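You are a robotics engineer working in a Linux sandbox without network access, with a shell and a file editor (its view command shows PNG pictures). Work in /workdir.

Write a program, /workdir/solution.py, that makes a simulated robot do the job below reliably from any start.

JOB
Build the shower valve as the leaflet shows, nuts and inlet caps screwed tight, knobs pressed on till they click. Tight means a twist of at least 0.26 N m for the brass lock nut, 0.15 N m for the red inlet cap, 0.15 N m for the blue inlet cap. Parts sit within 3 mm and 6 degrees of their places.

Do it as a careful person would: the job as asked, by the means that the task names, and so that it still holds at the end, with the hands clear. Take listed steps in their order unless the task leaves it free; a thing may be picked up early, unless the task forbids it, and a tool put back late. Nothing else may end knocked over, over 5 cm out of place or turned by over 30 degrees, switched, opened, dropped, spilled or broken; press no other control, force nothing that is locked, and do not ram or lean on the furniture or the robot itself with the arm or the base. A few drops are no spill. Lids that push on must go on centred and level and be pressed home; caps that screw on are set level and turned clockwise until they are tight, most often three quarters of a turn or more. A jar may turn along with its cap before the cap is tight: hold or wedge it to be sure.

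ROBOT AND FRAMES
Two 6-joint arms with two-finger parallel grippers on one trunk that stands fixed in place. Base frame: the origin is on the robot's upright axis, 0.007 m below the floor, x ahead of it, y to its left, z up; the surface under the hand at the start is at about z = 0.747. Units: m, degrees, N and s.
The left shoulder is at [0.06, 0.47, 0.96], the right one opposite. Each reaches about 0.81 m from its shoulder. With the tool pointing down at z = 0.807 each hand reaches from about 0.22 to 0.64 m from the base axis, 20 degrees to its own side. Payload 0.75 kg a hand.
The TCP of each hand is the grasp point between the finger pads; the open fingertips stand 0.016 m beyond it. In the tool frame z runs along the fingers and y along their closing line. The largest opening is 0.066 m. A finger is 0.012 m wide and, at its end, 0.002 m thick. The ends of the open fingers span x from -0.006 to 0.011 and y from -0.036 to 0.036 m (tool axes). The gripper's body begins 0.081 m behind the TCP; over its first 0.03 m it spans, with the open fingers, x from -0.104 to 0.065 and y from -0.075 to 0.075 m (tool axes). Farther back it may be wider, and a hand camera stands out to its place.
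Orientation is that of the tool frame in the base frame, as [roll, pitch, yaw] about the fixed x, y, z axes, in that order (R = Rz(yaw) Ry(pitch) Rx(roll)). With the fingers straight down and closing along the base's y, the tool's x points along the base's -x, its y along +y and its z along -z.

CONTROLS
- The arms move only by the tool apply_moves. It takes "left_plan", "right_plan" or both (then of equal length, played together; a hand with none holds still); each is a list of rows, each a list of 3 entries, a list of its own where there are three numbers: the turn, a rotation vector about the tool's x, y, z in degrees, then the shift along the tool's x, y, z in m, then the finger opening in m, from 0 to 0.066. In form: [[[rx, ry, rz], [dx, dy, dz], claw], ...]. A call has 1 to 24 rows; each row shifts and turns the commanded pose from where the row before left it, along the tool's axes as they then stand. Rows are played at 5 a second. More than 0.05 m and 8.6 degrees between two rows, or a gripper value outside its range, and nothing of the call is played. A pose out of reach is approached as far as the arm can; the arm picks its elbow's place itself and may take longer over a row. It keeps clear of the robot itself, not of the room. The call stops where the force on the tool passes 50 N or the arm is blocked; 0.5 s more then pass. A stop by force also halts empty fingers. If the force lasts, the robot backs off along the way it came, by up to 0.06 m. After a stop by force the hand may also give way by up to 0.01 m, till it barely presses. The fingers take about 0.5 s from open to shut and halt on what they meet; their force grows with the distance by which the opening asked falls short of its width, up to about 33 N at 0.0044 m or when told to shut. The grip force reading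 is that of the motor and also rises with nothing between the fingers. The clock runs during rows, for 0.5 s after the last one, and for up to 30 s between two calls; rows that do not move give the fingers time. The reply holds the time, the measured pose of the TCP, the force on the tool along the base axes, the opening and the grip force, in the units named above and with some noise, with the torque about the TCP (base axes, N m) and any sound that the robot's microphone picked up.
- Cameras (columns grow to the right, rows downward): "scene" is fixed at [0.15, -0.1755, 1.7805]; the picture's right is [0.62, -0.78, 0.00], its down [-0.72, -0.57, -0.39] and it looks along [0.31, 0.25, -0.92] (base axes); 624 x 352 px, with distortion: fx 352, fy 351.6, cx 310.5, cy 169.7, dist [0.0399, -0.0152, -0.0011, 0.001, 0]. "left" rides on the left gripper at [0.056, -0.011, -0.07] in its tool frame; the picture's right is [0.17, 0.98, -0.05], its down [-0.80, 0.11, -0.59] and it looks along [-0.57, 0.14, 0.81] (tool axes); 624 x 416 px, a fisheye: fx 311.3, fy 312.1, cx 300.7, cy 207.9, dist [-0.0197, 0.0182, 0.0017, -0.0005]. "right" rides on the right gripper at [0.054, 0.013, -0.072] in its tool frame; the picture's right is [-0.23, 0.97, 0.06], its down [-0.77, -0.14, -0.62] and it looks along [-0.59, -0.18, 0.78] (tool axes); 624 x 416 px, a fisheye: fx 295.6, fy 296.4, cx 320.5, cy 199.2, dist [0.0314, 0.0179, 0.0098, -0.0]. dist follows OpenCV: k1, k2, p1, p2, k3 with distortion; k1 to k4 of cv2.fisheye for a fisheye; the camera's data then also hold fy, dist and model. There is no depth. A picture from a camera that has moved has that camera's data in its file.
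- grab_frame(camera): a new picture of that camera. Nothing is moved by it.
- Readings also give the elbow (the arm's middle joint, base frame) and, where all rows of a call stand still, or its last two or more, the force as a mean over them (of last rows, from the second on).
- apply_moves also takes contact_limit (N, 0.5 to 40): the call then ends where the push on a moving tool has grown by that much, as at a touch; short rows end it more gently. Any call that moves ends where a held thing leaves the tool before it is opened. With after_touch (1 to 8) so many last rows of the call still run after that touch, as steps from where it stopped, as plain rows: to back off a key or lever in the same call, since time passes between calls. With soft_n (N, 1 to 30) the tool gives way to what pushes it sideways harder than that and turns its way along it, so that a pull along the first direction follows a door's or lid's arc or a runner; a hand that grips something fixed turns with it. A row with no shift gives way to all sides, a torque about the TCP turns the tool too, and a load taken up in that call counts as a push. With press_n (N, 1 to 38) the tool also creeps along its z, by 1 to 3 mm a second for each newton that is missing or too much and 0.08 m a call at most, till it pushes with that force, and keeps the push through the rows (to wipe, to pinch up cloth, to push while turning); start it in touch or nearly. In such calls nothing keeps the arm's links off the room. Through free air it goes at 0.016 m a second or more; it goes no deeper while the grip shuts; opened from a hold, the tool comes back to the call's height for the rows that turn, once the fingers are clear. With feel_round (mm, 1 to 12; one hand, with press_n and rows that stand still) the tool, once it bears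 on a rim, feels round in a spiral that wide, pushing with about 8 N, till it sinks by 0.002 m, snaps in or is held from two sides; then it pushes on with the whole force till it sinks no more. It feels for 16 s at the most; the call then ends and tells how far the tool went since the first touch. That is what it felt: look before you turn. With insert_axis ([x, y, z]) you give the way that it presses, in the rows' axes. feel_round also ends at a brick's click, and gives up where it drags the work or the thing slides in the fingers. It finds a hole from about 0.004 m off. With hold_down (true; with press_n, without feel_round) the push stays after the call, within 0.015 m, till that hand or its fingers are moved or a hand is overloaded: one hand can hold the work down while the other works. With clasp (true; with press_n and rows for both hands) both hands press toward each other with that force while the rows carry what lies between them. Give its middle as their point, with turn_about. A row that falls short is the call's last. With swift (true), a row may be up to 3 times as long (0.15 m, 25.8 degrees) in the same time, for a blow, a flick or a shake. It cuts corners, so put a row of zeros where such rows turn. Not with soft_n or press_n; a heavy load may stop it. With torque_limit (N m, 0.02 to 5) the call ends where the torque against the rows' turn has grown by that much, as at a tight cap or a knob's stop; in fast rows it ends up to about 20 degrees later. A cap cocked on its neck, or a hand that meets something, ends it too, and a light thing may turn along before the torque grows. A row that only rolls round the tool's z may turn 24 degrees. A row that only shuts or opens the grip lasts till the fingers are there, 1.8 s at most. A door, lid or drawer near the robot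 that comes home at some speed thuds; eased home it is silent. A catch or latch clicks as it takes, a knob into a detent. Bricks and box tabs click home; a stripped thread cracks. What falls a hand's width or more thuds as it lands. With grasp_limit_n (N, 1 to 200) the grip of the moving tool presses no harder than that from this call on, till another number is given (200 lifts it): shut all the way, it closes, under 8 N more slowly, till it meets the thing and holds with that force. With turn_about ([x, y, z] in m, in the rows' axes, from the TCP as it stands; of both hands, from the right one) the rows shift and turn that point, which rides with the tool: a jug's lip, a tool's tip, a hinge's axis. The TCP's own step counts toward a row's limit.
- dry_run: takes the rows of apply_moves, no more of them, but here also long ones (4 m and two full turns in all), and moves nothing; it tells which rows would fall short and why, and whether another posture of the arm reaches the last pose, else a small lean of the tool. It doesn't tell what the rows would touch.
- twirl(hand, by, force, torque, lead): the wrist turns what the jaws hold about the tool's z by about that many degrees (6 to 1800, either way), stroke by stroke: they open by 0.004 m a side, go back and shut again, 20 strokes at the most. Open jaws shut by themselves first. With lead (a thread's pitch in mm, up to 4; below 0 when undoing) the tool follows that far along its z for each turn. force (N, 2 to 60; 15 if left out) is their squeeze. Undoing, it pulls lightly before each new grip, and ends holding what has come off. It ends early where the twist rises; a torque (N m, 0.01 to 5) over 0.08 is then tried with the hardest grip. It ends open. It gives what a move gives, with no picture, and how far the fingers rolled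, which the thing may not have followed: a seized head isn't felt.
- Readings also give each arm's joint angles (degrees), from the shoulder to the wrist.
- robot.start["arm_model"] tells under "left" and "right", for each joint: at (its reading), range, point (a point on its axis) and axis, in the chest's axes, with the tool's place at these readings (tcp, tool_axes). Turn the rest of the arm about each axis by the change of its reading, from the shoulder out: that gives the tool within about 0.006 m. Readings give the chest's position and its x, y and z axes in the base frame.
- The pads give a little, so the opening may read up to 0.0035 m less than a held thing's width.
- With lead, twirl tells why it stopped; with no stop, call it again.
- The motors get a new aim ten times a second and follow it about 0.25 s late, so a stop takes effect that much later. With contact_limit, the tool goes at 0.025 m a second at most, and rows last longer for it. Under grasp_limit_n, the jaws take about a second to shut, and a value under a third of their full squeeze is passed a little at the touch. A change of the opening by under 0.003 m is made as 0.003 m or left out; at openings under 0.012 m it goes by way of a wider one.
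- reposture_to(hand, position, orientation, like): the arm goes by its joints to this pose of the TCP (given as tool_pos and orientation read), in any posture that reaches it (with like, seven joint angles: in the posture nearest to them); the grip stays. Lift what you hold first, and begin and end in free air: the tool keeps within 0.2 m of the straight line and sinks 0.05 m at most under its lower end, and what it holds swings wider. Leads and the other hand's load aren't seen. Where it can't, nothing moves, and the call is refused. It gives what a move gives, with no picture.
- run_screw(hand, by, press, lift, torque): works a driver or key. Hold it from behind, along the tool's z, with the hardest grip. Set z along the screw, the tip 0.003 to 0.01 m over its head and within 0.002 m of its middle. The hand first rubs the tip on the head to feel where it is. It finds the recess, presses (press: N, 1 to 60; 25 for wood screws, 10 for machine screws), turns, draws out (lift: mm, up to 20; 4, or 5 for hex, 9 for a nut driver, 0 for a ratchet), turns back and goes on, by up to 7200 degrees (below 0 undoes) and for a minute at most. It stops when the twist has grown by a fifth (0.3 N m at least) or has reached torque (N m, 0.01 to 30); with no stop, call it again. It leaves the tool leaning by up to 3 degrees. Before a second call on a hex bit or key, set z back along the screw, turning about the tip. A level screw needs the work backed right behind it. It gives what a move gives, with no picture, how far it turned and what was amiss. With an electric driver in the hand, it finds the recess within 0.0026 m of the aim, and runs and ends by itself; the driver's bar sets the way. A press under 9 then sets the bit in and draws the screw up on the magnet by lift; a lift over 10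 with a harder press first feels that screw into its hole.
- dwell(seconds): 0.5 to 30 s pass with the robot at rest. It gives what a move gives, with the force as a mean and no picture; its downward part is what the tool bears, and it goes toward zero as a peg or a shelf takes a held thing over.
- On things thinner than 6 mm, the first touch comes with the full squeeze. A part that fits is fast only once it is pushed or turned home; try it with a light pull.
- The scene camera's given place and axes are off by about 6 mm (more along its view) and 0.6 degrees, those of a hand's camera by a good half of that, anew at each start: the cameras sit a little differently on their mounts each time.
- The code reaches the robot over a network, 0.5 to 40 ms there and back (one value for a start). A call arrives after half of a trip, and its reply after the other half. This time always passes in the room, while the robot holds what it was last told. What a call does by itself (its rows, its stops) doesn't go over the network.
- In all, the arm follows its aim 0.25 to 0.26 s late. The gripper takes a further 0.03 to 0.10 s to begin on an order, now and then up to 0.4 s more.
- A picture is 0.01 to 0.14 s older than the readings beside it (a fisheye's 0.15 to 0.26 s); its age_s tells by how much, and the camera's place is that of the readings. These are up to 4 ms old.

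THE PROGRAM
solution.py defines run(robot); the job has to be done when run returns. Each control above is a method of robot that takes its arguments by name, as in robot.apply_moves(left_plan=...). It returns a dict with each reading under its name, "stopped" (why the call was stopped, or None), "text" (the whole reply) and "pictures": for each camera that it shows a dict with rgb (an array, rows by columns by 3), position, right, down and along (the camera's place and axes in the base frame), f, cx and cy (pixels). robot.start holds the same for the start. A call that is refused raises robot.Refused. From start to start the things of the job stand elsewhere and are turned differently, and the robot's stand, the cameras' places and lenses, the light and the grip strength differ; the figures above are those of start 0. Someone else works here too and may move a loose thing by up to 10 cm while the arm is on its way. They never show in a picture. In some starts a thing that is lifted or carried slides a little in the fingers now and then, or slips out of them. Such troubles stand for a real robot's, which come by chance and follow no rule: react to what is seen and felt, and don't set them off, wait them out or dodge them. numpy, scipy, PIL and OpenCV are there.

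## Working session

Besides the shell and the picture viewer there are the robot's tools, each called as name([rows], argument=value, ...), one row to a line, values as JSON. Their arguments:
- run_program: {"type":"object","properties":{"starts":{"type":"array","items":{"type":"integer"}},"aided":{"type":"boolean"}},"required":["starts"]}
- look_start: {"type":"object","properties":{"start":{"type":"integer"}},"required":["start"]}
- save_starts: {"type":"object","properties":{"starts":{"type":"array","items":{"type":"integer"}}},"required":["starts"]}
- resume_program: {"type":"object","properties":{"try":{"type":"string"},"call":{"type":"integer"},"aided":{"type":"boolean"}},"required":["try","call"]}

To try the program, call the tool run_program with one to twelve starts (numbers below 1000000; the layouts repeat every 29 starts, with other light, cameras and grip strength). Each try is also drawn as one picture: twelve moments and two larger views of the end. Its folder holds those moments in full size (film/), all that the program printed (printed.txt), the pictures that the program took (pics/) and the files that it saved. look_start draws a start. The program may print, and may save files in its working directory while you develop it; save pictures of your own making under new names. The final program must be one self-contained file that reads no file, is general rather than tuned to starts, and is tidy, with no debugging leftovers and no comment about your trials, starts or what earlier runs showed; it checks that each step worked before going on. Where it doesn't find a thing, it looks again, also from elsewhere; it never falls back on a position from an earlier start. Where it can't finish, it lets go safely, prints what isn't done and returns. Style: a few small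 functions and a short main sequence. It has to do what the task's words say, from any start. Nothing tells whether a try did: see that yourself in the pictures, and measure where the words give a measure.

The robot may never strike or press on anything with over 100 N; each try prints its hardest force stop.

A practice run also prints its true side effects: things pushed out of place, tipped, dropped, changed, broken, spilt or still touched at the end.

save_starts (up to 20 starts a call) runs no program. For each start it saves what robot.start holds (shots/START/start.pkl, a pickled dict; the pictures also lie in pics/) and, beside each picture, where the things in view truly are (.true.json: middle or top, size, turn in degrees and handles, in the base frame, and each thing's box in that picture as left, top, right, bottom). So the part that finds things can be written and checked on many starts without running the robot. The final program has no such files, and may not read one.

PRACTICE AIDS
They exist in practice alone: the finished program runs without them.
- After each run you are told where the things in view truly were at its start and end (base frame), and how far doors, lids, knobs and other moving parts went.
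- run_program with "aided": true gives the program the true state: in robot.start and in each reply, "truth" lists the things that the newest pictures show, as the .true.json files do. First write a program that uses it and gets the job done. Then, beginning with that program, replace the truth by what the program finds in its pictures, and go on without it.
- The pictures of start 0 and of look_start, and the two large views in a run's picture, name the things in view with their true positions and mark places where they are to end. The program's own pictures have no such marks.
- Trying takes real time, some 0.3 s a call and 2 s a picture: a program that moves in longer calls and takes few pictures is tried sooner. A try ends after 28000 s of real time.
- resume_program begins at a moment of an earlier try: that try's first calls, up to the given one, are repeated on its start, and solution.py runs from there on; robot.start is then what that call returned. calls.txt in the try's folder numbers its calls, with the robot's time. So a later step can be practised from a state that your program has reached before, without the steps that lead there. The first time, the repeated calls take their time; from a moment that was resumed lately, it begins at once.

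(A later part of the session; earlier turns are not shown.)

```bash
cd /workdir; ls -R runs/004_start0 | head -60; cut -c1-400 runs/004_start0/printed.txt; tail -20 runs/004_start0/calls.txt | cut -c1-250
```

```text
runs/004_start0:
calls.txt
film
film.png
pics
printed.txt
solution.py

runs/004_start0/film:
00_0s.png
01_6s.png
02_11s.png
03_11s.png
04_17s.png
05_23s.png
06_28s.png
07_34s.png
08_37s.png
09_37s.png
10_42s.png
11_46s.png

runs/004_start0/pics:
000_left.json
000_left.png
000_right.json
000_right.png
000_scene.json
000_scene.png
057_right.json
057_right.png
058_scene.json
058_scene.png
060_left.json
060_left.png
062_left.json
062_left.png
064_left.json
064_left.png
067_left.json
067_left.png
069_left.json
069_left.png
071_left.json
071_left.png
073_left.json
073_left.png
['Refused', 'start']
[{'name': 'shower valve body', 'centre': [0.425, 0.056, 0.775], 'size': [0.219, 0.139, 0.056], 'yaw': -16.0, 'tilt': 0, 'foot_top_z': [0.747, 0.803]}, {'name': 'flow cartridge', 'centre': [0.682, 0.405, 0.784], 'size': [0.02, 0.02, 0.073], 'yaw': -157.0, 'tilt': 0, 'foot_top_z': [0.747, 0.82]}, {'name': 'chrome sleeve', 'centre': [0.416, -0.236, 0.778], 'size': [0.045, 0.045, 0.044], 'yaw': 49.0, 
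1.3124635219573975
time: 2.1
left_tool_pos: [0.3359, 0.249, 1.0957]
left_orientation: [179.8, -0.6, -180.0]
left_wrist_force: [1.0, 0.0, 0.0]
left_moment: [0.01, -0.07, 0.02]
left_width: 0.0659
left_grip_force: 0.0
left_joint angles: [38.6, -0.4, 0.0, 83.7, 0.2, 97.3, 38.5]
left_elbow: [0.105, 0.4339, 1.2599]
right_tool_pos: [0.3505, -0.3006, 0.9485]
right_orientation: [-179.8, -0.9, 179.9]
right_wrist_force: [3.2, 3.1, 0.5]
right_moment: [-0.1, 0.06, 0.01]
right_width: 0.0659
right_grip_force: 0.1
right_joint angles: [30.1, 0.2, 0.0, 111.6, 0.3, 69.1, 29.9]
right_elbow: [0.113, -0.4401, 1.2598]
right joints allow a turn about the tool's z of: [140.0, -200.0]
chest position: [-0.0, -0.0, 0.96]
chest axes: [[1.0, 0.0, 0.0], [0.0, 1.0, 0.0], [0.0, 0.0, 1.0]]
dict_keys(['stopped', 'text', 'time', 'left_tool_pos', 'left_orientation', 'left_wrist_force', 'left_moment', 'left_width', 'left_grip_force', 'left_joint angles', 'left_elbow', 'right_tool_pos', 'right_orientation', 'right_wrist_force', 'right_moment', 'right_width', 'right_grip_force', 'right_joint angles', 'right_elbow', "right joints allow a turn about the tool's z of", 'chest position', 'ches
zero 2.9 [0.3504, -0.3009, 0.9484] [-179.9, -0.9, -180.0] [3.2, 2.9, -0.5] None []
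zero 3.6 [0.3504, -0.3009, 0.9484] [-179.9, -0.9, -180.0] [4.5, 2.7, 1.1] None []
zero 4.3 [0.3504, -0.3009, 0.9484] [-179.9, -0.9, -180.0] [4.6, 2.2, -0.7] None []
x+1 5.0 [0.3503, -0.301, 0.948] [-179.9, -0.9, -180.0] [4.2, 1.8, -0.5] None []
x+1 5.7 [0.3495, -0.3009, 0.9477] [-179.9, -0.9, -179.9] [4.2, 1.7, 0.5] None []
x+1 6.4 [0.3488, -0.3002, 0.948] [180.0, -0.9, -179.9] [4.5, 2.0, -0.3] None []
x+1 7.1 [0.347, -0.2998, 0.9473] [179.9, -0.9, -179.9] [4.5, 2.8, 0.7] None []
x+1 7.8 [0.3459, -0.3003, 0.9465] [179.9, -0.9, -179.9] [4.1, 0.6, 0.2] None []
x+1 8.5 [0.345, -0.3, 0.9475] [179.8, -0.8, -179.9] [4.3, 2.1, -0.6] None []
x-1 9.2 [0.345, -0.3, 0.9475] [179.8, -0.8, -179.9] [4.2, 2.3, -0.8] None []
x-1 10.0 [0.345, -0.3, 0.9476] [179.8, -0.8, -179.9] [1.5, 0.7, -1.3] None []
x-1 10.7 [0.345, -0.3, 0.9476] [179.8, -0.8, -179.9] [-0.1, -0.5, -0.7] None []
x-1 11.4 [0.3451, -0.3001, 0.9476] [179.8, -0.8, -179.9] [-0.7, 0.4, -2.3] None []
x-1 12.1 [0.3459, -0.2998, 0.9483] [179.8, -0.6, -179.9] [-2.4, -0.2, -1.2] None []
x-1 12.8 [0.347, -0.3003, 0.9489] [179.7, -0.5, -179.9] [-1.0, -1.8, -2.0] None []
x-1 13.5 [0.3477, -0.2996, 0.9496] [179.6, -0.4, -179.9] [-3.1, -1.1, -1.6] None []
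x-1 14.2 [0.3491, -0.3003, 0.9507] [179.5, -0.2, -179.9] [-2.8, -1.7, -1.1] None []
y+1 14.9 [0.3491, -0.3003, 0.9507] [179.5, -0.2, -179.9] [-3.2, -0.8, -1.5] None []
y+1 15.7 [0.3491, -0.2999, 0.9509] [179.5, -0.2, -179.9] [-2.9, -2.5, -0.8] None []
y+1 16.4 [0.3501, -0.2986, 0.9525] [179.4, 0.0, -179.9] [-3.3, -1.8, -0.7] None []
y+1 17.1 [0.3501, -0.2985, 0.9525] [179.4, 0.0, -179.9] [-2.9, -2.3, -0.6] None []
y+1 17.8 [0.3508, -0.2965, 0.9534] [179.3, 0.2, -179.9] [-3.2, -2.6, -1.5] None []
y+1 18.5 [0.3506, -0.2962, 0.9534] [179.3, 0.2, -179.9] [-2.8, -1.4, -1.8] None []
y+1 19.2 [0.3499, -0.295, 0.9533] [179.3, 0.2, -179.9] [-3.4, -1.3, -2.1] None []
y+1 19.9 [0.3492, -0.294, 0.9533] [179.3, 0.2, -179.9] [-2.6, -1.5, -0.8] None []
y-1 20.6 [0.3492, -0.294, 0.9533] [179.3, 0.2, -179.9] [-3.7, -2.4, -1.1] None []
y-1 21.3 [0.3492, -0.2941, 0.9533] [179.3, 0.2, -179.9] [-1.4, -1.5, 0.2] None []
y-1 22.1 [0.3494, -0.2943, 0.9533] [179.3, 0.2, -179.9] [-0.5, 0.3, 0.0] None []
y-1 22.8 [0.3494, -0.2943, 0.9533] [179.3, 0.2, -179.9] [-1.1, -0.3, 0.0] None []
y-1 23.5 [0.3504, -0.2956, 0.9536] [179.3, 0.2, -179.9] [0.2, 0.3, 1.1] None []
y-1 24.2 [0.351, -0.2967, 0.9533] [179.3, 0.2, -179.9] [1.3, 0.1, 0.8] None []
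y-1 24.9 [0.352, -0.298, 0.9533] [179.3, 0.2, -179.9] [0.4, 1.0, 1.7] None []
y-1 25.6 [0.352, -0.298, 0.9533] [179.3, 0.2, -179.9] [-0.2, 0.1, 1.6] None []
z+1 26.3 [0.3525, -0.2984, 0.9534] [179.2, 0.3, -179.9] [0.6, 1.2, 1.7] None []
z+1 27.0 [0.3526, -0.2984, 0.9534] [179.2, 0.3, -179.9] [1.1, 1.2, 1.9] None []
z+1 27.7 [0.3525, -0.2985, 0.9523] [179.2, 0.3, -179.9] [0.7, 1.3, 2.2] None []
z+1 28.4 [0.3531, -0.2989, 0.9524] [179.1, 0.5, -179.9] [-0.1, 0.8, 2.0] None []
z+1 29.2 [0.3529, -0.2991, 0.9514] [179.1, 0.5, -179.9] [0.8, 0.2, 1.7] None []
z+1 29.9 [0.3526, -0.2991, 0.9504] [179.1, 0.5, -179.9] [0.7, 0.6, 2.5] None []
z+1 30.6 [0.3531, -0.2989, 0.9504] [179.0, 0.6, -179.9] [0.6, 1.0, 2.3] None []
z+1 31.3 [0.3527, -0.2993, 0.9494] [179.0, 0.6, -179.9] [0.7, 0.1, 2.1] None []
z-1 32.0 [0.3527, -0.2993, 0.949] [179.1, 0.5, -179.9] [-0.1, 0.2, 2.1] None []
z-1 32.7 [0.3527, -0.2993, 0.949] [179.1, 0.5, -179.9] [-0.5, 0.1, 0.4] None []
z-1 33.4 [0.3522, -0.2995, 0.949] [179.1, 0.4, -179.9] [-1.7, -0.3, -0.1] None []
z-1 34.1 [0.3519, -0.2997, 0.9491] [179.2, 0.3, -179.9] [-1.7, -0.2, -1.2] None []
z-1 34.9 [0.3519, -0.2997, 0.9491] [179.2, 0.3, -179.9] [-0.9, -0.8, -0.9] None []
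z-1 35.6 [0.3514, -0.3, 0.9491] [179.3, 0.1, -179.9] [-1.5, -0.8, -0.7] None []
z-1 36.3 [0.3506, -0.3003, 0.9491] [179.4, 0.0, -179.9] [-1.2, -0.6, -1.1] None []
z-1 37.0 [0.3502, -0.3013, 0.9491] [179.5, -0.2, -179.9] [-1.8, -1.5, -0.3] None []
moves 23.29500150680542
0.8918755054473877
taken dict_keys(['stopped', 'text', 'taken', 'truth', 'pictures'])
[{'name': 'shower valve body', 'centre': [0.425, 0.056, 0.775], 'size': [0.219, 0.139, 0.056], 'yaw': -16.0, 'tilt': 0, 'foot_top_z': [0.747, 0.803]}, {'name': 'flow cartridge', 'centre': [0.682, 0.405, 0.784], 'size': [0.02, 0.02, 0.073], 'yaw': -157.0, 'tilt': 0, 'foot_top_z': [0.747, 0.82]}, {'name': 'chrome sleeve', 'centre': [0.416, -0.236, 0.778], 'size': [0.045, 0.045, 0.044], 'yaw': 49.0, 
1.254991054534912
[0.5, 0.1, 1.0] 39.1 [0.497, 0.102, 1.002] [179.7, 19.7, -179.9] [-5.0, 5.4, -2.2] None []
[0.55, 0.1, 1.0] 40.1 [0.548, 0.1, 1.0036] [-179.9, 20.3, -179.8] [-4.4, 4.8, -2.0] None []
[0.55, -0.02, 1.0] 40.8 [0.5484, 0.0997, 1.0009] [179.9, 20.0, -179.7] [-4.0, 3.3, -0.9] None []
[0.53, 0.1, 0.92] 42.3 [0.5279, 0.2187, 0.9032] [178.9, 18.4, -180.0] [6.3, -4.1, 0.1] None []
[0.53, 0.0, 0.92] 43.4 [0.5276, 0.1231, 0.9202] [-180.0, 19.9, 180.0] [-5.0, 4.3, -0.3] None []
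[0.42, 0.056, 0.9] 44.7 [0.4192, 0.1723, 0.8893] [179.1, -0.5, 179.8] [4.6, -3.3, -1.0] None []
[0.42, 0.056, 0.85] 45.6 [0.4205, 0.1739, 0.8579] [-179.8, 0.7, 179.8] [0.7, -1.5, 2.0] None []
11.775847673416138
47 34.9 s apply_moves
48 35.6 s apply_moves
49 36.3 s apply_moves
50 37.0 s apply_moves
51 37.0 s grab_frame
52 37.0 s grab_frame
53 39.1 s apply_moves
54 39.1 s grab_frame
55 40.1 s apply_moves
56 40.1 s grab_frame
57 40.8 s apply_moves
58 40.8 s grab_frame
59 42.3 s apply_moves
60 42.3 s grab_frame
61 43.4 s apply_moves
62 43.4 s grab_frame
63 44.7 s apply_moves
64 44.7 s grab_frame
65 45.6 s apply_moves
66 45.6 s grab_frame
```

View /workdir/runs/004_start0/film.png

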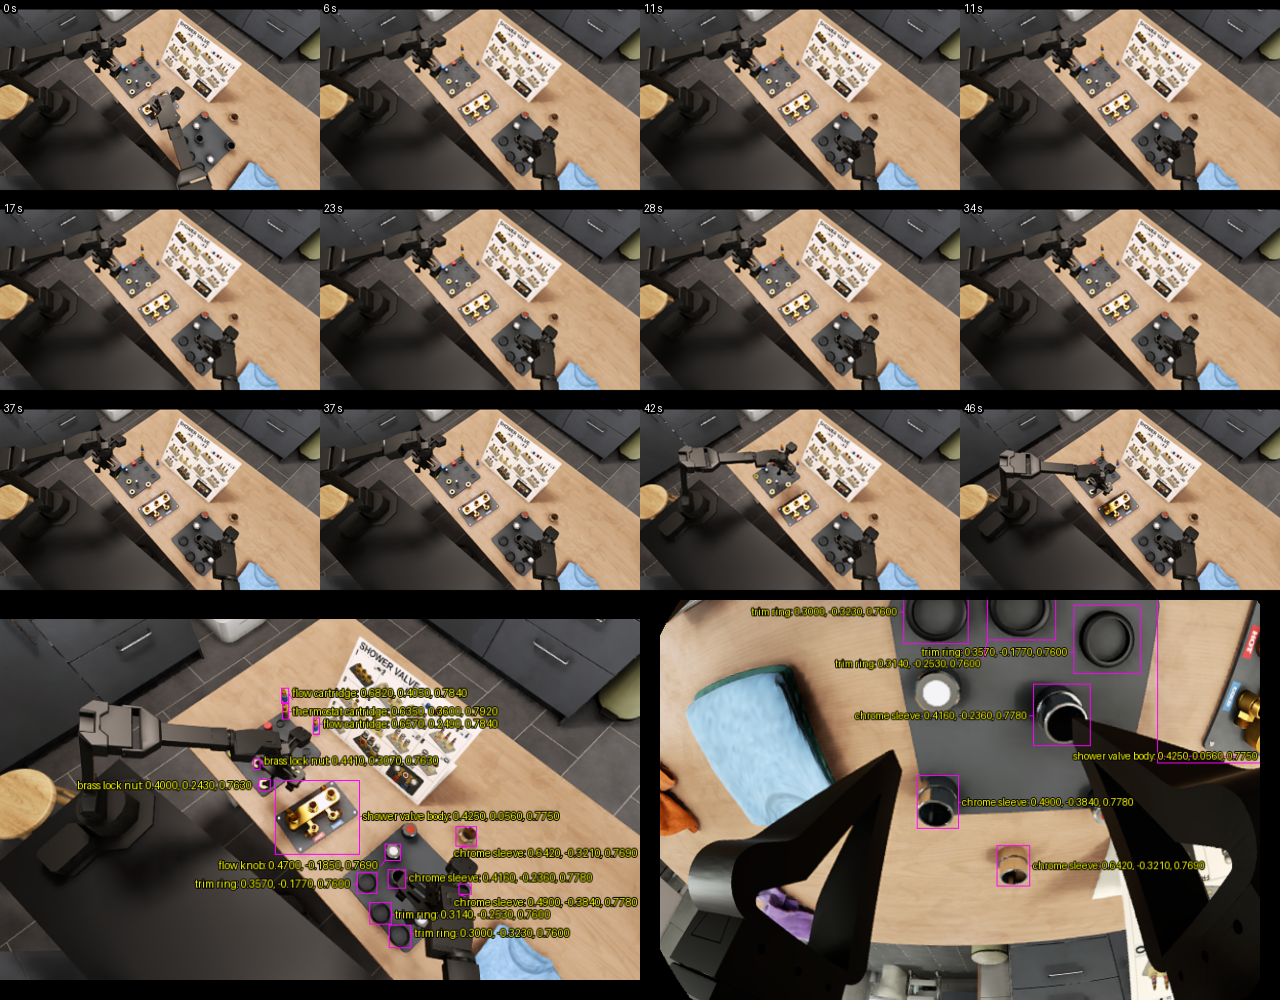

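```bash
cd /workdir && python3 -c "
from PIL import Image
for n in ['062','069']:
    im=Image.open(f'runs/004_start0/pics/{n}_left.png').rotate(180); im.resize((im.width*3,im.height*3),Image.LANCZOS).save(f'tmp/l{n}.png')
"
```

```text
(no output)
```

View /workdir/tmp/l062.png

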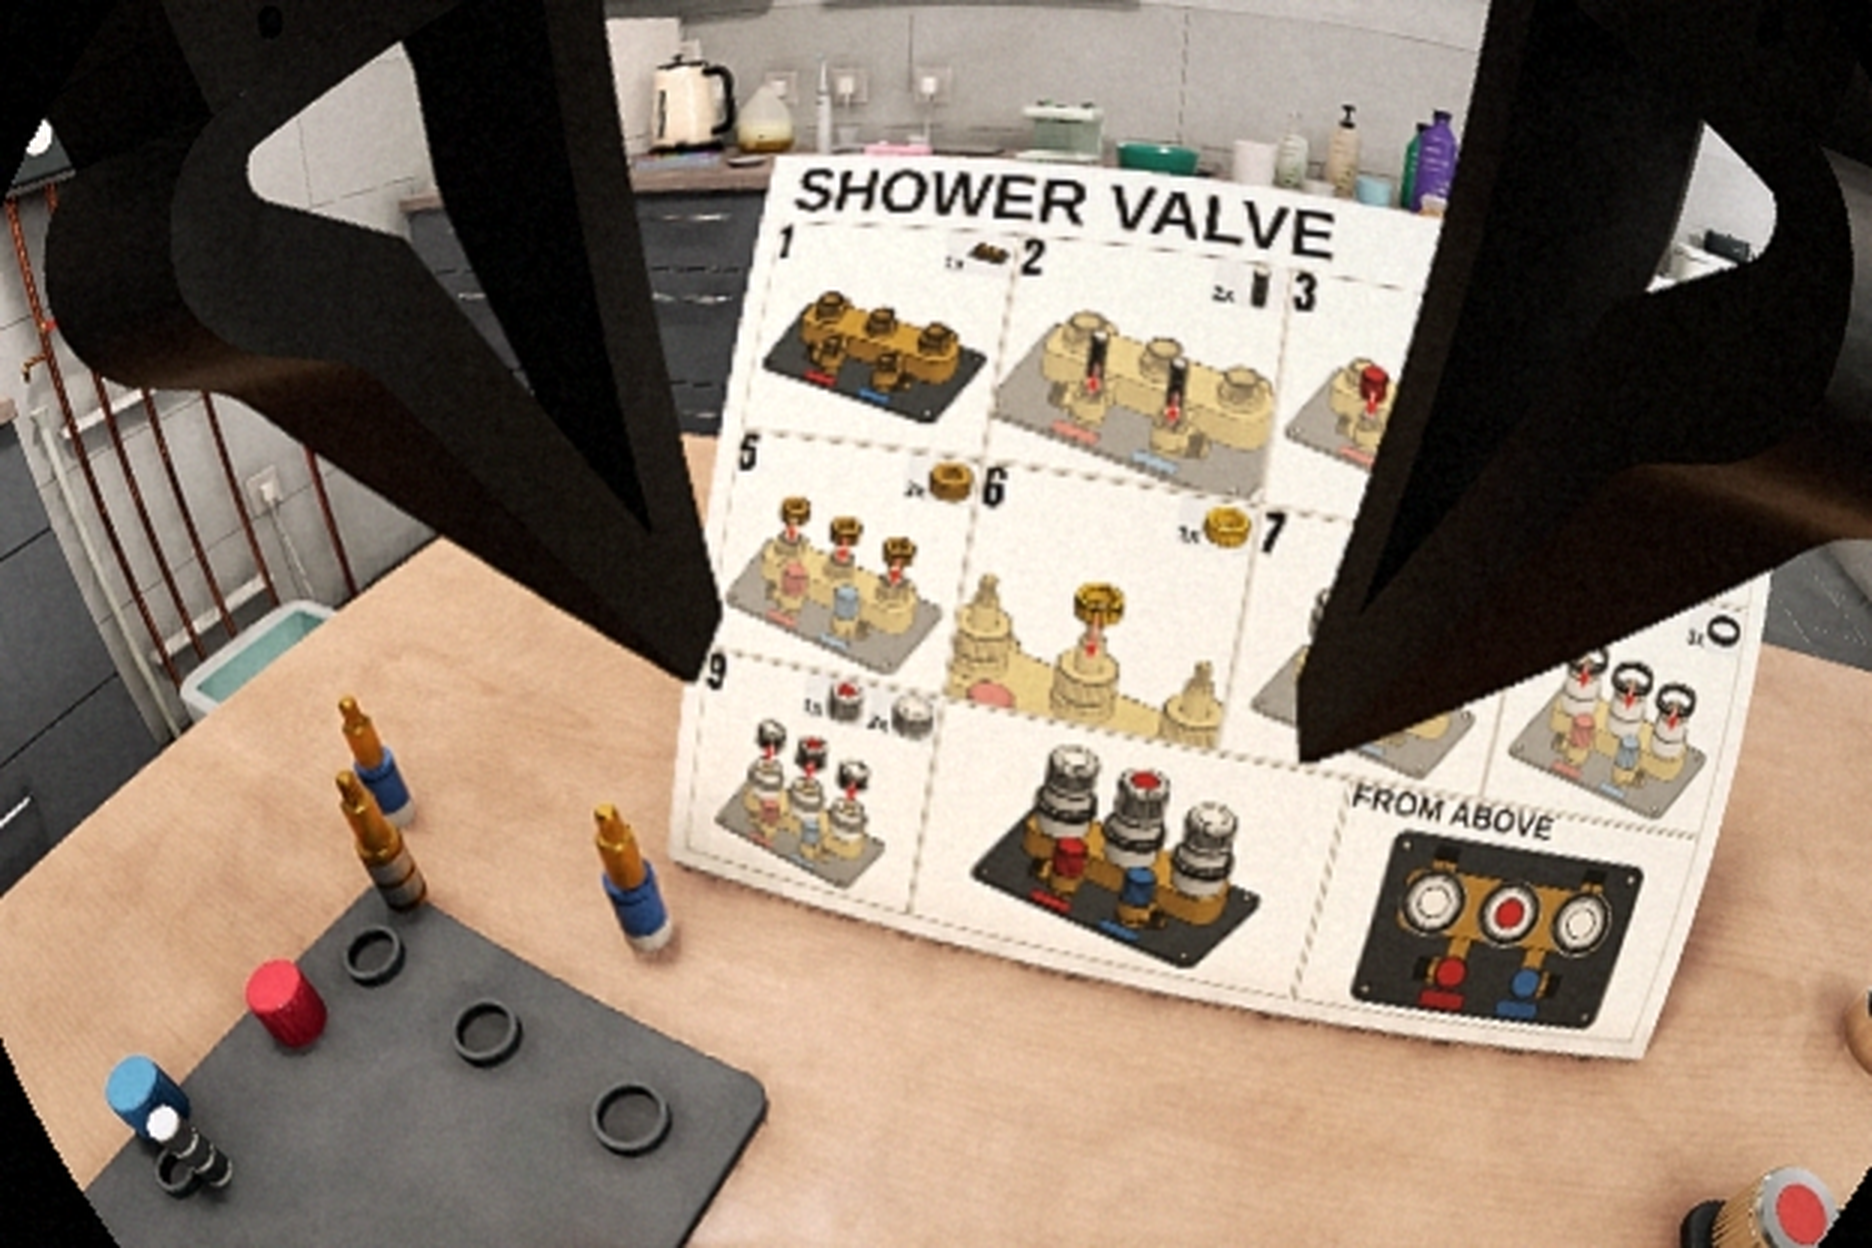

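```bash
mkdir -p /workdir/dev && cd /workdir && cat > dev/base.py <<'E'
import time, pickle, os
import numpy as np, cv2
from scipy.spatial.transform import Rotation as Rot
DOWN=np.diag([-1.,1,-1])
def rotv(v): return cv2.Rodrigues(np.asarray(v,float))[0]
def rvec(R): return Rot.from_matrix(R).as_rotvec()
def rz(d): return rotv([0,0,np.radians(d)])
def ry(d): return rotv([0,np.radians(d),0])
def rx(d): return rotv([np.radians(d),0,0])
def frame(R=np.eye(3),p=(0,0,0)):
    T=np.eye(4);T[:3,:3]=R;T[:3,3]=p;return T
def inv(T): return frame(T[:3,:3].T,-T[:3,:3].T@T[:3,3])
def apply(T,P): return np.asarray(P)@T[:3,:3].T+T[:3,3]
def read_pose(r,h): return frame(Rot.from_euler('xyz',r[h+'_orientation'],degrees=True).as_matrix(),r[h+'_tool_pos'])
J=[0,1,3,4,5,6]
class Kin:
    def __init__(s,m):
        s.at=np.radians(m['at'])[J]; s.pt=np.array(m['point'])[J]+[0,0,0.96]; s.ax=np.array(m['axis'])[J]
        s.ax/=np.linalg.norm(s.ax,axis=1)[:,None]
        s.range=np.radians(m['range'])[J]
        u,_,v=np.linalg.svd(np.array(m['tool_axes']).T)
        s.T0=frame(u@v,np.array(m['tcp'])+[0,0,0.96])
    def fk(s,q,full=False):
        T=np.eye(4);P=[];A=[]
        for p,a,d in zip(s.pt,s.ax,q-s.at):
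            P.append(apply(T,p));A.append(T[:3,:3]@a)
            R=rotv(a*d);T=T@frame(R,p-R@p)
        T=T@s.T0
        if not full: return T
        P=np.array(P);A=np.array(A)
        return T,np.vstack([np.cross(A,T[:3,3]-P).T,A.T]),P,A
    def ik(s,T,q):
        q=q.copy()
        for i in range(60):
            F,Jm,_,_=s.fk(q,True)
            e=np.r_[T[:3,3]-F[:3,3],rvec(T[:3,:3]@F[:3,:3].T)]
            if np.abs(e).max()<1e-5: return q
            d=np.linalg.solve(Jm.T@Jm+1e-5*np.eye(6),Jm.T@e)
            q=np.clip(q+d*min(1,0.3/np.abs(d).max()),s.range[:,0],s.range[:,1])
        return None
def rows_between(T0,T1,claw,step=0.04,ang=7):
    rv=rvec(T0[:3,:3].T@T1[:3,:3]);d=T1[:3,3]-T0[:3,3]
    n=max(1,int(np.ceil(np.linalg.norm(d)/step)),int(np.ceil(np.degrees(np.linalg.norm(rv))/ang)))
    out=[];R=T0[:3,:3]
    for i in range(n):
        out.append([list(np.degrees(rv/n)),list(R.T@d/n),claw]);R=R@rotv(rv/n)
    return out
class Arm:
    def __init__(s,robot,h,model=None):
        s.robot=robot;s.h=h;s.r=robot.start
        s.model=model or robot.start['arm_model'][h]
        s.kin=Kin(s.model);s.cmd=s.pose;s.claw=0.066
    @property
    def pose(s): return read_pose(s.r,s.h)
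    @property
    def q(s): return np.radians(s.r[s.h+'_joint angles'])[J]
    def extra(s):
        return [l for l in s.r['text'].split('\n') if not l.startswith(('left_','right_','chest','time',s.h+' joints allow'))]
    def show(s,tag=''):
        r,h=s.r,s.h
        print(tag,r['time'],r[h+'_tool_pos'],r[h+'_orientation'],'F',r[h+'_wrist_force'],'M',r[h+'_moment'],'w',r[h+'_width'],r[h+'_grip_force'],s.extra())
    def play(s,rows,**kw):
        for i in range(0,len(rows),24):
            s.r=s.robot.apply_moves(**{s.h+'_plan':rows[i:i+24]},**kw)
            for rv,d,c in rows[i:i+24]: s.cmd=s.cmd@frame(rotv(np.radians(rv)),d)
            if s.extra(): s.show('NOTE')
            if s.r['stopped'] or 'press_n' in kw or 'soft_n' in kw or np.linalg.norm(s.cmd[:3,3]-s.pose[:3,3])>0.025:
                s.cmd=s.pose;break
        return s.r
    def go(s,T,claw=None,step=0.04,ang=7,still=0,**kw):
        if claw is not None: s.claw=claw
        if s.kin.ik(T,s.q) is None: print('unreachable',T[:3,3]);return None
        return s.play(rows_between(s.cmd,T,s.claw,step,ang)+[[[0,0,0],[0,0,0],s.claw]]*still,**kw)
    def by(s,d,**kw): return s.go(frame(p=d)@s.cmd,**kw)
    def grip(s,w,**kw):
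        s.claw=w;return s.play([[[0,0,0],[0,0,0],w]]*2,**kw)
    def snap(s,tag='',cam=None):
        g=s.robot.grab_frame(camera=cam or s.h)
        p=dict(g['pictures'][cam or s.h]);p.update(tag=tag,hand=s.h,cam=cam or s.h,q=s.q,pose=s.pose,cmd=s.cmd,width=s.r[s.h+'_width'],force=s.r[s.h+'_wrist_force'],moment=s.r[s.h+'_moment'],truth=g.get('truth'),arm_model=s.model)
        LOG.append(p);return p
LOG=[]
def save():
    pickle.dump(LOG,open('log.pkl','wb'))
def tool(p,yaw=0,lean=0,side=0):
    return frame(rz(yaw)@ry(-lean)@rx(side)@DOWN,p)
class View:
    def __init__(s,p):
        s.p=p;s.rgb=p['rgb'];s.f=np.array([p['f'],p['fy']]);s.c=np.array([p['cx'],p['cy']]);s.k=np.array(p['dist']);s.fish=p['model']=='fisheye'
        u,_,v=np.linalg.svd(np.array([p['right'],p['down'],p['along']]).T)
        s.T=frame(u@v,p['position'])
    def pix(s,X):
        k=s.k
        if s.fish:
            r=np.hypot(X[...,0],X[...,1])+1e-12;t=np.arctan2(r,X[...,2]);t2=t*t
            g=t*(1+t2*(k[0]+t2*(k[1]+t2*(k[2]+t2*k[3]))))/r
            return X[...,:2]*g[...,None]*s.f+s.c
        x=X[...,0]/X[...,2];y=X[...,1]/X[...,2];r2=x*x+y*y;g=1+r2*(k[0]+r2*(k[1]+r2*k[4]))
        return np.stack([x*g+2*k[2]*x*y+k[3]*(r2+2*x*x),y*g+k[2]*(r2+2*y*y)+2*k[3]*x*y],-1)*s.f+s.c
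    def project(s,P): return s.pix(apply(inv(s.T),P))
    def ray_cam(s,uv):
        m=(np.asarray(uv,float)-s.c)/s.f;k=s.k
        if s.fish:
            d=np.linalg.norm(m,axis=-1)+1e-12;t=d.copy()
            for i in range(12):
                t2=t*t;t=t-(t*(1+t2*(k[0]+t2*(k[1]+t2*(k[2]+t2*k[3]))))-d)/(1+t2*(3*k[0]+t2*(5*k[1]+t2*(7*k[2]+t2*9*k[3]))))
            return np.concatenate([m*(np.sin(t)/d)[...,None],np.cos(t)[...,None]],-1)
        u=cv2.undistortPoints(m.reshape(-1,1,2),np.eye(3),k).reshape(m.shape)
        X=np.concatenate([u,np.ones(u.shape[:-1]+(1,))],-1);return X/np.linalg.norm(X,axis=-1,keepdims=True)
    def ray(s,uv): return s.ray_cam(uv)@s.T[:3,:3].T
    def on_plane(s,uv,z):
        d=s.ray(uv);o=s.T[:3,3];return o+d*((z-o[2])/d[...,2])[...,None]
E
cat > solution.py <<'E'
import sys,os
sys.path.insert(0,'/workdir/dev')
from base import *
def aim(a,target,dist,yaw,lean):
    """camera looks at target, target appears a bit above the centre of the picture"""
    v=View(a.robot.start['pictures'][a.h]);M=inv(read_pose(a.robot.start,a.h))@v.T
    T=tool([0,0,0],yaw,lean)
    d=apply(T@M,v.ray_cam(v.c+[0,-90])*dist)
    T[:3,3]=np.array(target)-d
    return T
def run(robot):
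    print(os.getcwd(),os.cpu_count(),os.listdir('.'))
    L=Arm(robot,'left');R=Arm(robot,'right')
    R.go(tool([0.3,-0.4,1.0]))
    B=[0.425,0.056,0.78]
    for yaw,lean,dist in [(0,0,.3),(0,25,.3),(0,40,.26),(-45,40,.24),(-45,20,.24),(-45,0,.24),(-90,0,.26),(-90,25,.26),(-135,20,.26),(-170,0,.26),(-170,0,.19),(-90,0,.19),(-45,0,.19),(0,0,.19),(45,0,.19),(90,0,.19),(90,20,.26),(45,20,.26),(45,40,.22)]:
        T=aim(L,B,dist,yaw,lean)
        T[2,3]=max(T[2,3],0.835)
        if L.go(T,still=2): L.snap('body');L.show((yaw,lean,dist))
    L.go(tool([0.4,0.3,0.95]))
    for x in (0.3,0.45,0.58):
        for y in (0.2,0.35,0.5):
            if L.go(tool([x,y,0.92],-20,10),still=2): L.snap('grid')
    L.go(tool([0.3,0.4,1.0]))
    for yaw,lean,dist in [(0,0,.3),(0,25,.3),(0,40,.26),(45,40,.24),(45,20,.24),(45,0,.24),(90,0,.26),(90,25,.26),(135,20,.26),(45,30,.19),(45,45,.19)]:
        T=aim(R,B,dist,yaw,lean)
        T[2,3]=max(T[2,3],0.835)
        if R.go(T,still=2): R.snap('body');R.show((yaw,lean,dist))
    R.go(tool([0.4,-0.3,0.95]))
    for x in (0.3,0.45,0.58):
        for y in (0.2,0.35,0.5):
            if R.go(tool([x,-y,0.92],20,10),still=2): R.snap('grid')
    R.go(tool([0.3,-0.4,1.0]))
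    R.snap('scene','scene')
    print(robot.dry_run(right_plan=[[[0,0,0],[-0.5,0,0],0.066]])['text'])
    save()
E
```

```text
(no output)
```

run_program(starts=[0], aided=true)

```text
start 0: the program ran to its end; ended at 96 s after 89 calls; force stops 0; side effects: none; picture: runs/005_start0/film.png
truly, at the start (base frame, m): shower valve body middle [0.425, 0.056, 0.775], turned -16.0 degrees; flow cartridge middle [0.682, 0.405, 0.784], turned -157.0 degrees; chrome sleeve middle [0.416, -0.236, 0.778], turned 49.0 degrees; trim ring middle [0.357, -0.177, 0.76], turned -148.0 degrees; thermostat cartridge middle [0.635, 0.36, 0.792], turned -172.0 degrees; chrome sleeve middle [0.642, -0.321, 0.769], turned 0.0 degrees; trim ring middle [0.314, -0.253, 0.76], turned -167.0 degrees; flow cartridge middle [0.657, 0.249, 0.784], turned -14.0 degrees; chrome sleeve middle [0.49, -0.384, 0.778], turned 104.0 degrees; trim ring middle [0.3, -0.323, 0.76], turned -73.0 degrees; temperature stop ring middle [0.417, 0.398, 0.761], turned -18.0 degrees; inlet strainer middle [0.465, 0.261, 0.775], turned 91.0 degrees; inlet strainer middle [0.486, 0.364, 0.775], turned 51.0 degrees; brass lock nut middle [0.441, 0.307, 0.763], turned 52.0 degrees; flow knob middle [0.47, -0.185, 0.769], turned 83.0 degrees; brass lock nut middle [0.4, 0.243, 0.763], turned -112.0 degrees
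truly, at the end (base frame, m): shower valve body middle [0.425, 0.056, 0.775], turned -16.0 degrees; flow cartridge middle [0.682, 0.405, 0.784], turned -157.0 degrees; chrome sleeve middle [0.416, -0.236, 0.778], turned 49.0 degrees; trim ring middle [0.357, -0.177, 0.76], turned -148.0 degrees; thermostat cartridge middle [0.635, 0.36, 0.792], turned -172.0 degrees; chrome sleeve middle [0.642, -0.321, 0.769], turned 0.0 degrees; trim ring middle [0.314, -0.253, 0.76], turned -167.0 degrees; flow cartridge middle [0.657, 0.249, 0.784], turned -14.0 degrees; chrome sleeve middle [0.49, -0.384, 0.778], turned 104.0 degrees; trim ring middle [0.3, -0.323, 0.76], turned -73.0 degrees; temperature stop ring middle [0.417, 0.398, 0.761], turned -18.0 degrees; inlet strainer middle [0.465, 0.261, 0.775], turned 91.0 degrees; inlet strainer middle [0.486, 0.364, 0.775], turned 51.0 degrees; brass lock nut middle [0.441, 0.307, 0.763], turned 52.0 degrees; flow knob middle [0.47, -0.185, 0.769], turned 83.0 degrees; brass lock nut middle [0.4, 0.243, 0.763], turned -112.0 degrees
-0.01] w 0.0659 0.1 []
(-90, 25, 0.26) 17.7 [0.4094, 0.152, 0.9137] [-178.8, 24.0, 90.4] F [5.1, -2.5, 0.2] M [0.09, 0.1, -0.05] w 0.0659 0.2 []
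(-135, 20, 0.26) 20.0 [0.4737, 0.1282, 0.9348] [179.9, 19.9, 45.4] F [-6.6, 5.2, -1.3] M [-0.05, -0.08, 0.07] w 0.0659 0.0 []
(-170, 0, 0.26) 22.1 [0.4481, 0.0766, 0.9545] [180.0, -0.1, 10.1] F [-4.6, 5.9, -2.2] M [-0.04, 0.05, -0.01] w 0.0659 0.1 []
(-170, 0, 0.19) 23.4 [0.4289, 0.064, 0.8872] [-179.7, 0.0, 9.9] F [3.0, -2.7, 1.8] M [0.05, 0.13, -0.01] w 0.0659 0.1 []
(-90, 0, 0.19) 26.8 [0.4179, 0.0607, 0.8773] [-179.4, -0.9, 90.0] F [3.4, -4.0, 0.3] M [0.02, 0.02, -0.01] w 0.0659 0.0 []
(-45, 0, 0.19) 29.1 [0.4178, 0.0542, 0.8868] [179.8, -0.3, 135.1] F [-3.8, 5.0, -1.3] M [-0.07, -0.12, -0.03] w 0.0659 0.1 []
(0, 0, 0.19) 31.4 [0.4217, 0.048, 0.8892] [179.9, 0.2, 179.8] F [-4.8, 5.3, -1.3] M [-0.1, -0.01, -0.01] w 0.0659 0.0 []
(45, 0, 0.19) 33.7 [0.4285, 0.0464, 0.8894] [-180.0, 0.2, -135.2] F [-6.0, 7.3, -0.9] M [-0.09, -0.11, -0.03] w 0.0659 0.2 []
(90, 0, 0.19) 36.1 [0.4342, 0.0521, 0.8893] [-179.9, 0.2, -90.2] F [0.6, -0.4, 1.2] M [0.1, 0.11, -0.03] w 0.0659 0.1 []
unreachable [ 0.44109506 -0.02789719  0.93355656]
unreachable [ 0.37705665 -0.0147052   0.93355656]
unreachable [ 0.36459675 -0.02126522  0.87496488]
unreachable [0.37971068 0.08171738 0.98722716]
(0, 25, 0.3) 62.4 [0.2998, 0.0802, 0.9545] [179.6, 25.2, 179.7] F [-2.9, -10.3, -2.1] M [0.13, 0.05, 0.05] w 0.0659 0.1 []
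(0, 40, 0.26) 63.9 [0.2927, 0.075, 0.8754] [-177.6, 39.6, -178.4] F [0.5, 3.4, -2.0] M [0.02, 0.08, 0.01] w 0.0659 0.1 []
(45, 40, 0.24) 66.2 [0.3304, -0.0139, 0.8716] [-179.5, 39.0, -134.7] F [1.9, 5.1, -1.4] M [-0.05, -0.04, -0.06] w 0.0659 0.0 []
(45, 20, 0.24) 67.7 [0.3587, 0.0157, 0.9187] [180.0, 20.2, -135.1] F [-2.1, -2.5, 0.3] M [-0.07, 0.06, -0.03] w 0.0659 0.1 []
unreachable [0.39469217 0.05076854 0.93128225]
unreachable [0.40460643 0.02415018 0.94993055]
(90, 25, 0.26) 70.1 [0.4017, -0.0457, 0.9075] [178.6, 23.8, -90.7] F [-0.9, -0.7, -3.5] M [0.02, -0.07, -0.01] w 0.0659 0.1 []
unreachable [ 0.47283941 -0.02068027  0.9287892 ]
(45, 30, 0.19) 72.4 [0.3731, 0.0232, 0.8711] [179.9, 30.4, -135.0] F [-2.6, -4.2, 0.3] M [-0.08, 0.05, -0.01] w 0.0659 0.1 []
(45, 45, 0.19) 74.0 [0.3621, 0.0074, 0.8356] [-179.4, 43.9, -134.7] F [2.7, 4.3, -3.4] M [-0.05, 0.03, -0.1] w 0.0659 0.1 []
right hand would fall short: row 1 (row 1: the arm is stretched; short by 0.19 m and 0.0 degrees; no clear posture reaches the last pose from here)
```

```bash
cd /workdir; ls runs/005_start0; head -3 runs/005_start0/printed.txt | cut -c1-300; cat > dev/tools.py <<'E'
import sys,glob
sys.path.insert(0,'/workdir/dev')
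from base import *
def load(run):
    return pickle.load(open(glob.glob(f'/workdir/runs/{run}*/**/log.pkl',recursive=True)[0],'rb'))
def sheet(ims,name,cols=3,scale=1,labels=None):
    ims=[cv2.resize(np.ascontiguousarray(i),None,fx=scale,fy=scale,interpolation=cv2.INTER_CUBIC if scale>1 else cv2.INTER_AREA) for i in ims]
    h=max(i.shape[0] for i in ims);w=max(i.shape[1] for i in ims)
    W=np.zeros((h*((len(ims)+cols-1)//cols),w*cols,3),np.uint8)
    for k,i in enumerate(ims):
        i=np.ascontiguousarray(i if i.ndim==3 else np.dstack([i]*3))
        t=str(labels[k] if labels is not None else k)
        cv2.putText(i,t,(3,13),0,0.45,(0,0,0),3);cv2.putText(i,t,(3,13),0,0.45,(255,255,0),1)
        W[h*(k//cols):h*(k//cols)+i.shape[0],w*(k%cols):w*(k%cols)+i.shape[1]]=i
    cv2.imwrite(f'/workdir/tmp/{name}.png',W[...,::-1])
E
cd dev && python3 -c "
from tools import *
L=load('005')
ix=[i for i,p in enumerate(L) if p['tag']=='body'];print(ix)
ix=[2,3,5,7,8,10,11,12,13,14,15,ix[-1]]
sheet([L[i]['rgb'] for i in ix],'a',3,1,ix)
"; df -h /workdir
```

```text
calls.txt
film
film.png
log.pkl
pics
printed.txt
solution.py
/workdir/runs/005_start0 2 ['.link', 'solution.py', 'printed.txt', 'pics']
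(0, 0, 0.3) 4.9 [0.39, 0.0352, 0.9924] [179.9, 0.1, 180.0] F [-4.9, 7.7, -2.9] M [-0.16, -0.07, -0.02] w 0.0659 0.1 []
(0, 25, 0.3) 6.6 [0.3002, 0.0363, 0.9401] [178.0, 24.4, 179.2] F [2.6, -7.5, -0.2] M [0.15, 0.04, 0.02] w 0.0659 0.0 []
[0, 1, 2, 3, 4, 5, 6, 7, 8, 9, 10, 11, 12, 13, 14, 15, 25, 26, 27, 28, 29, 30, 31]
Filesystem      Size  Used Avail Use% Mounted on
/dev/vda        252G  1.6G   80G   2% /
```

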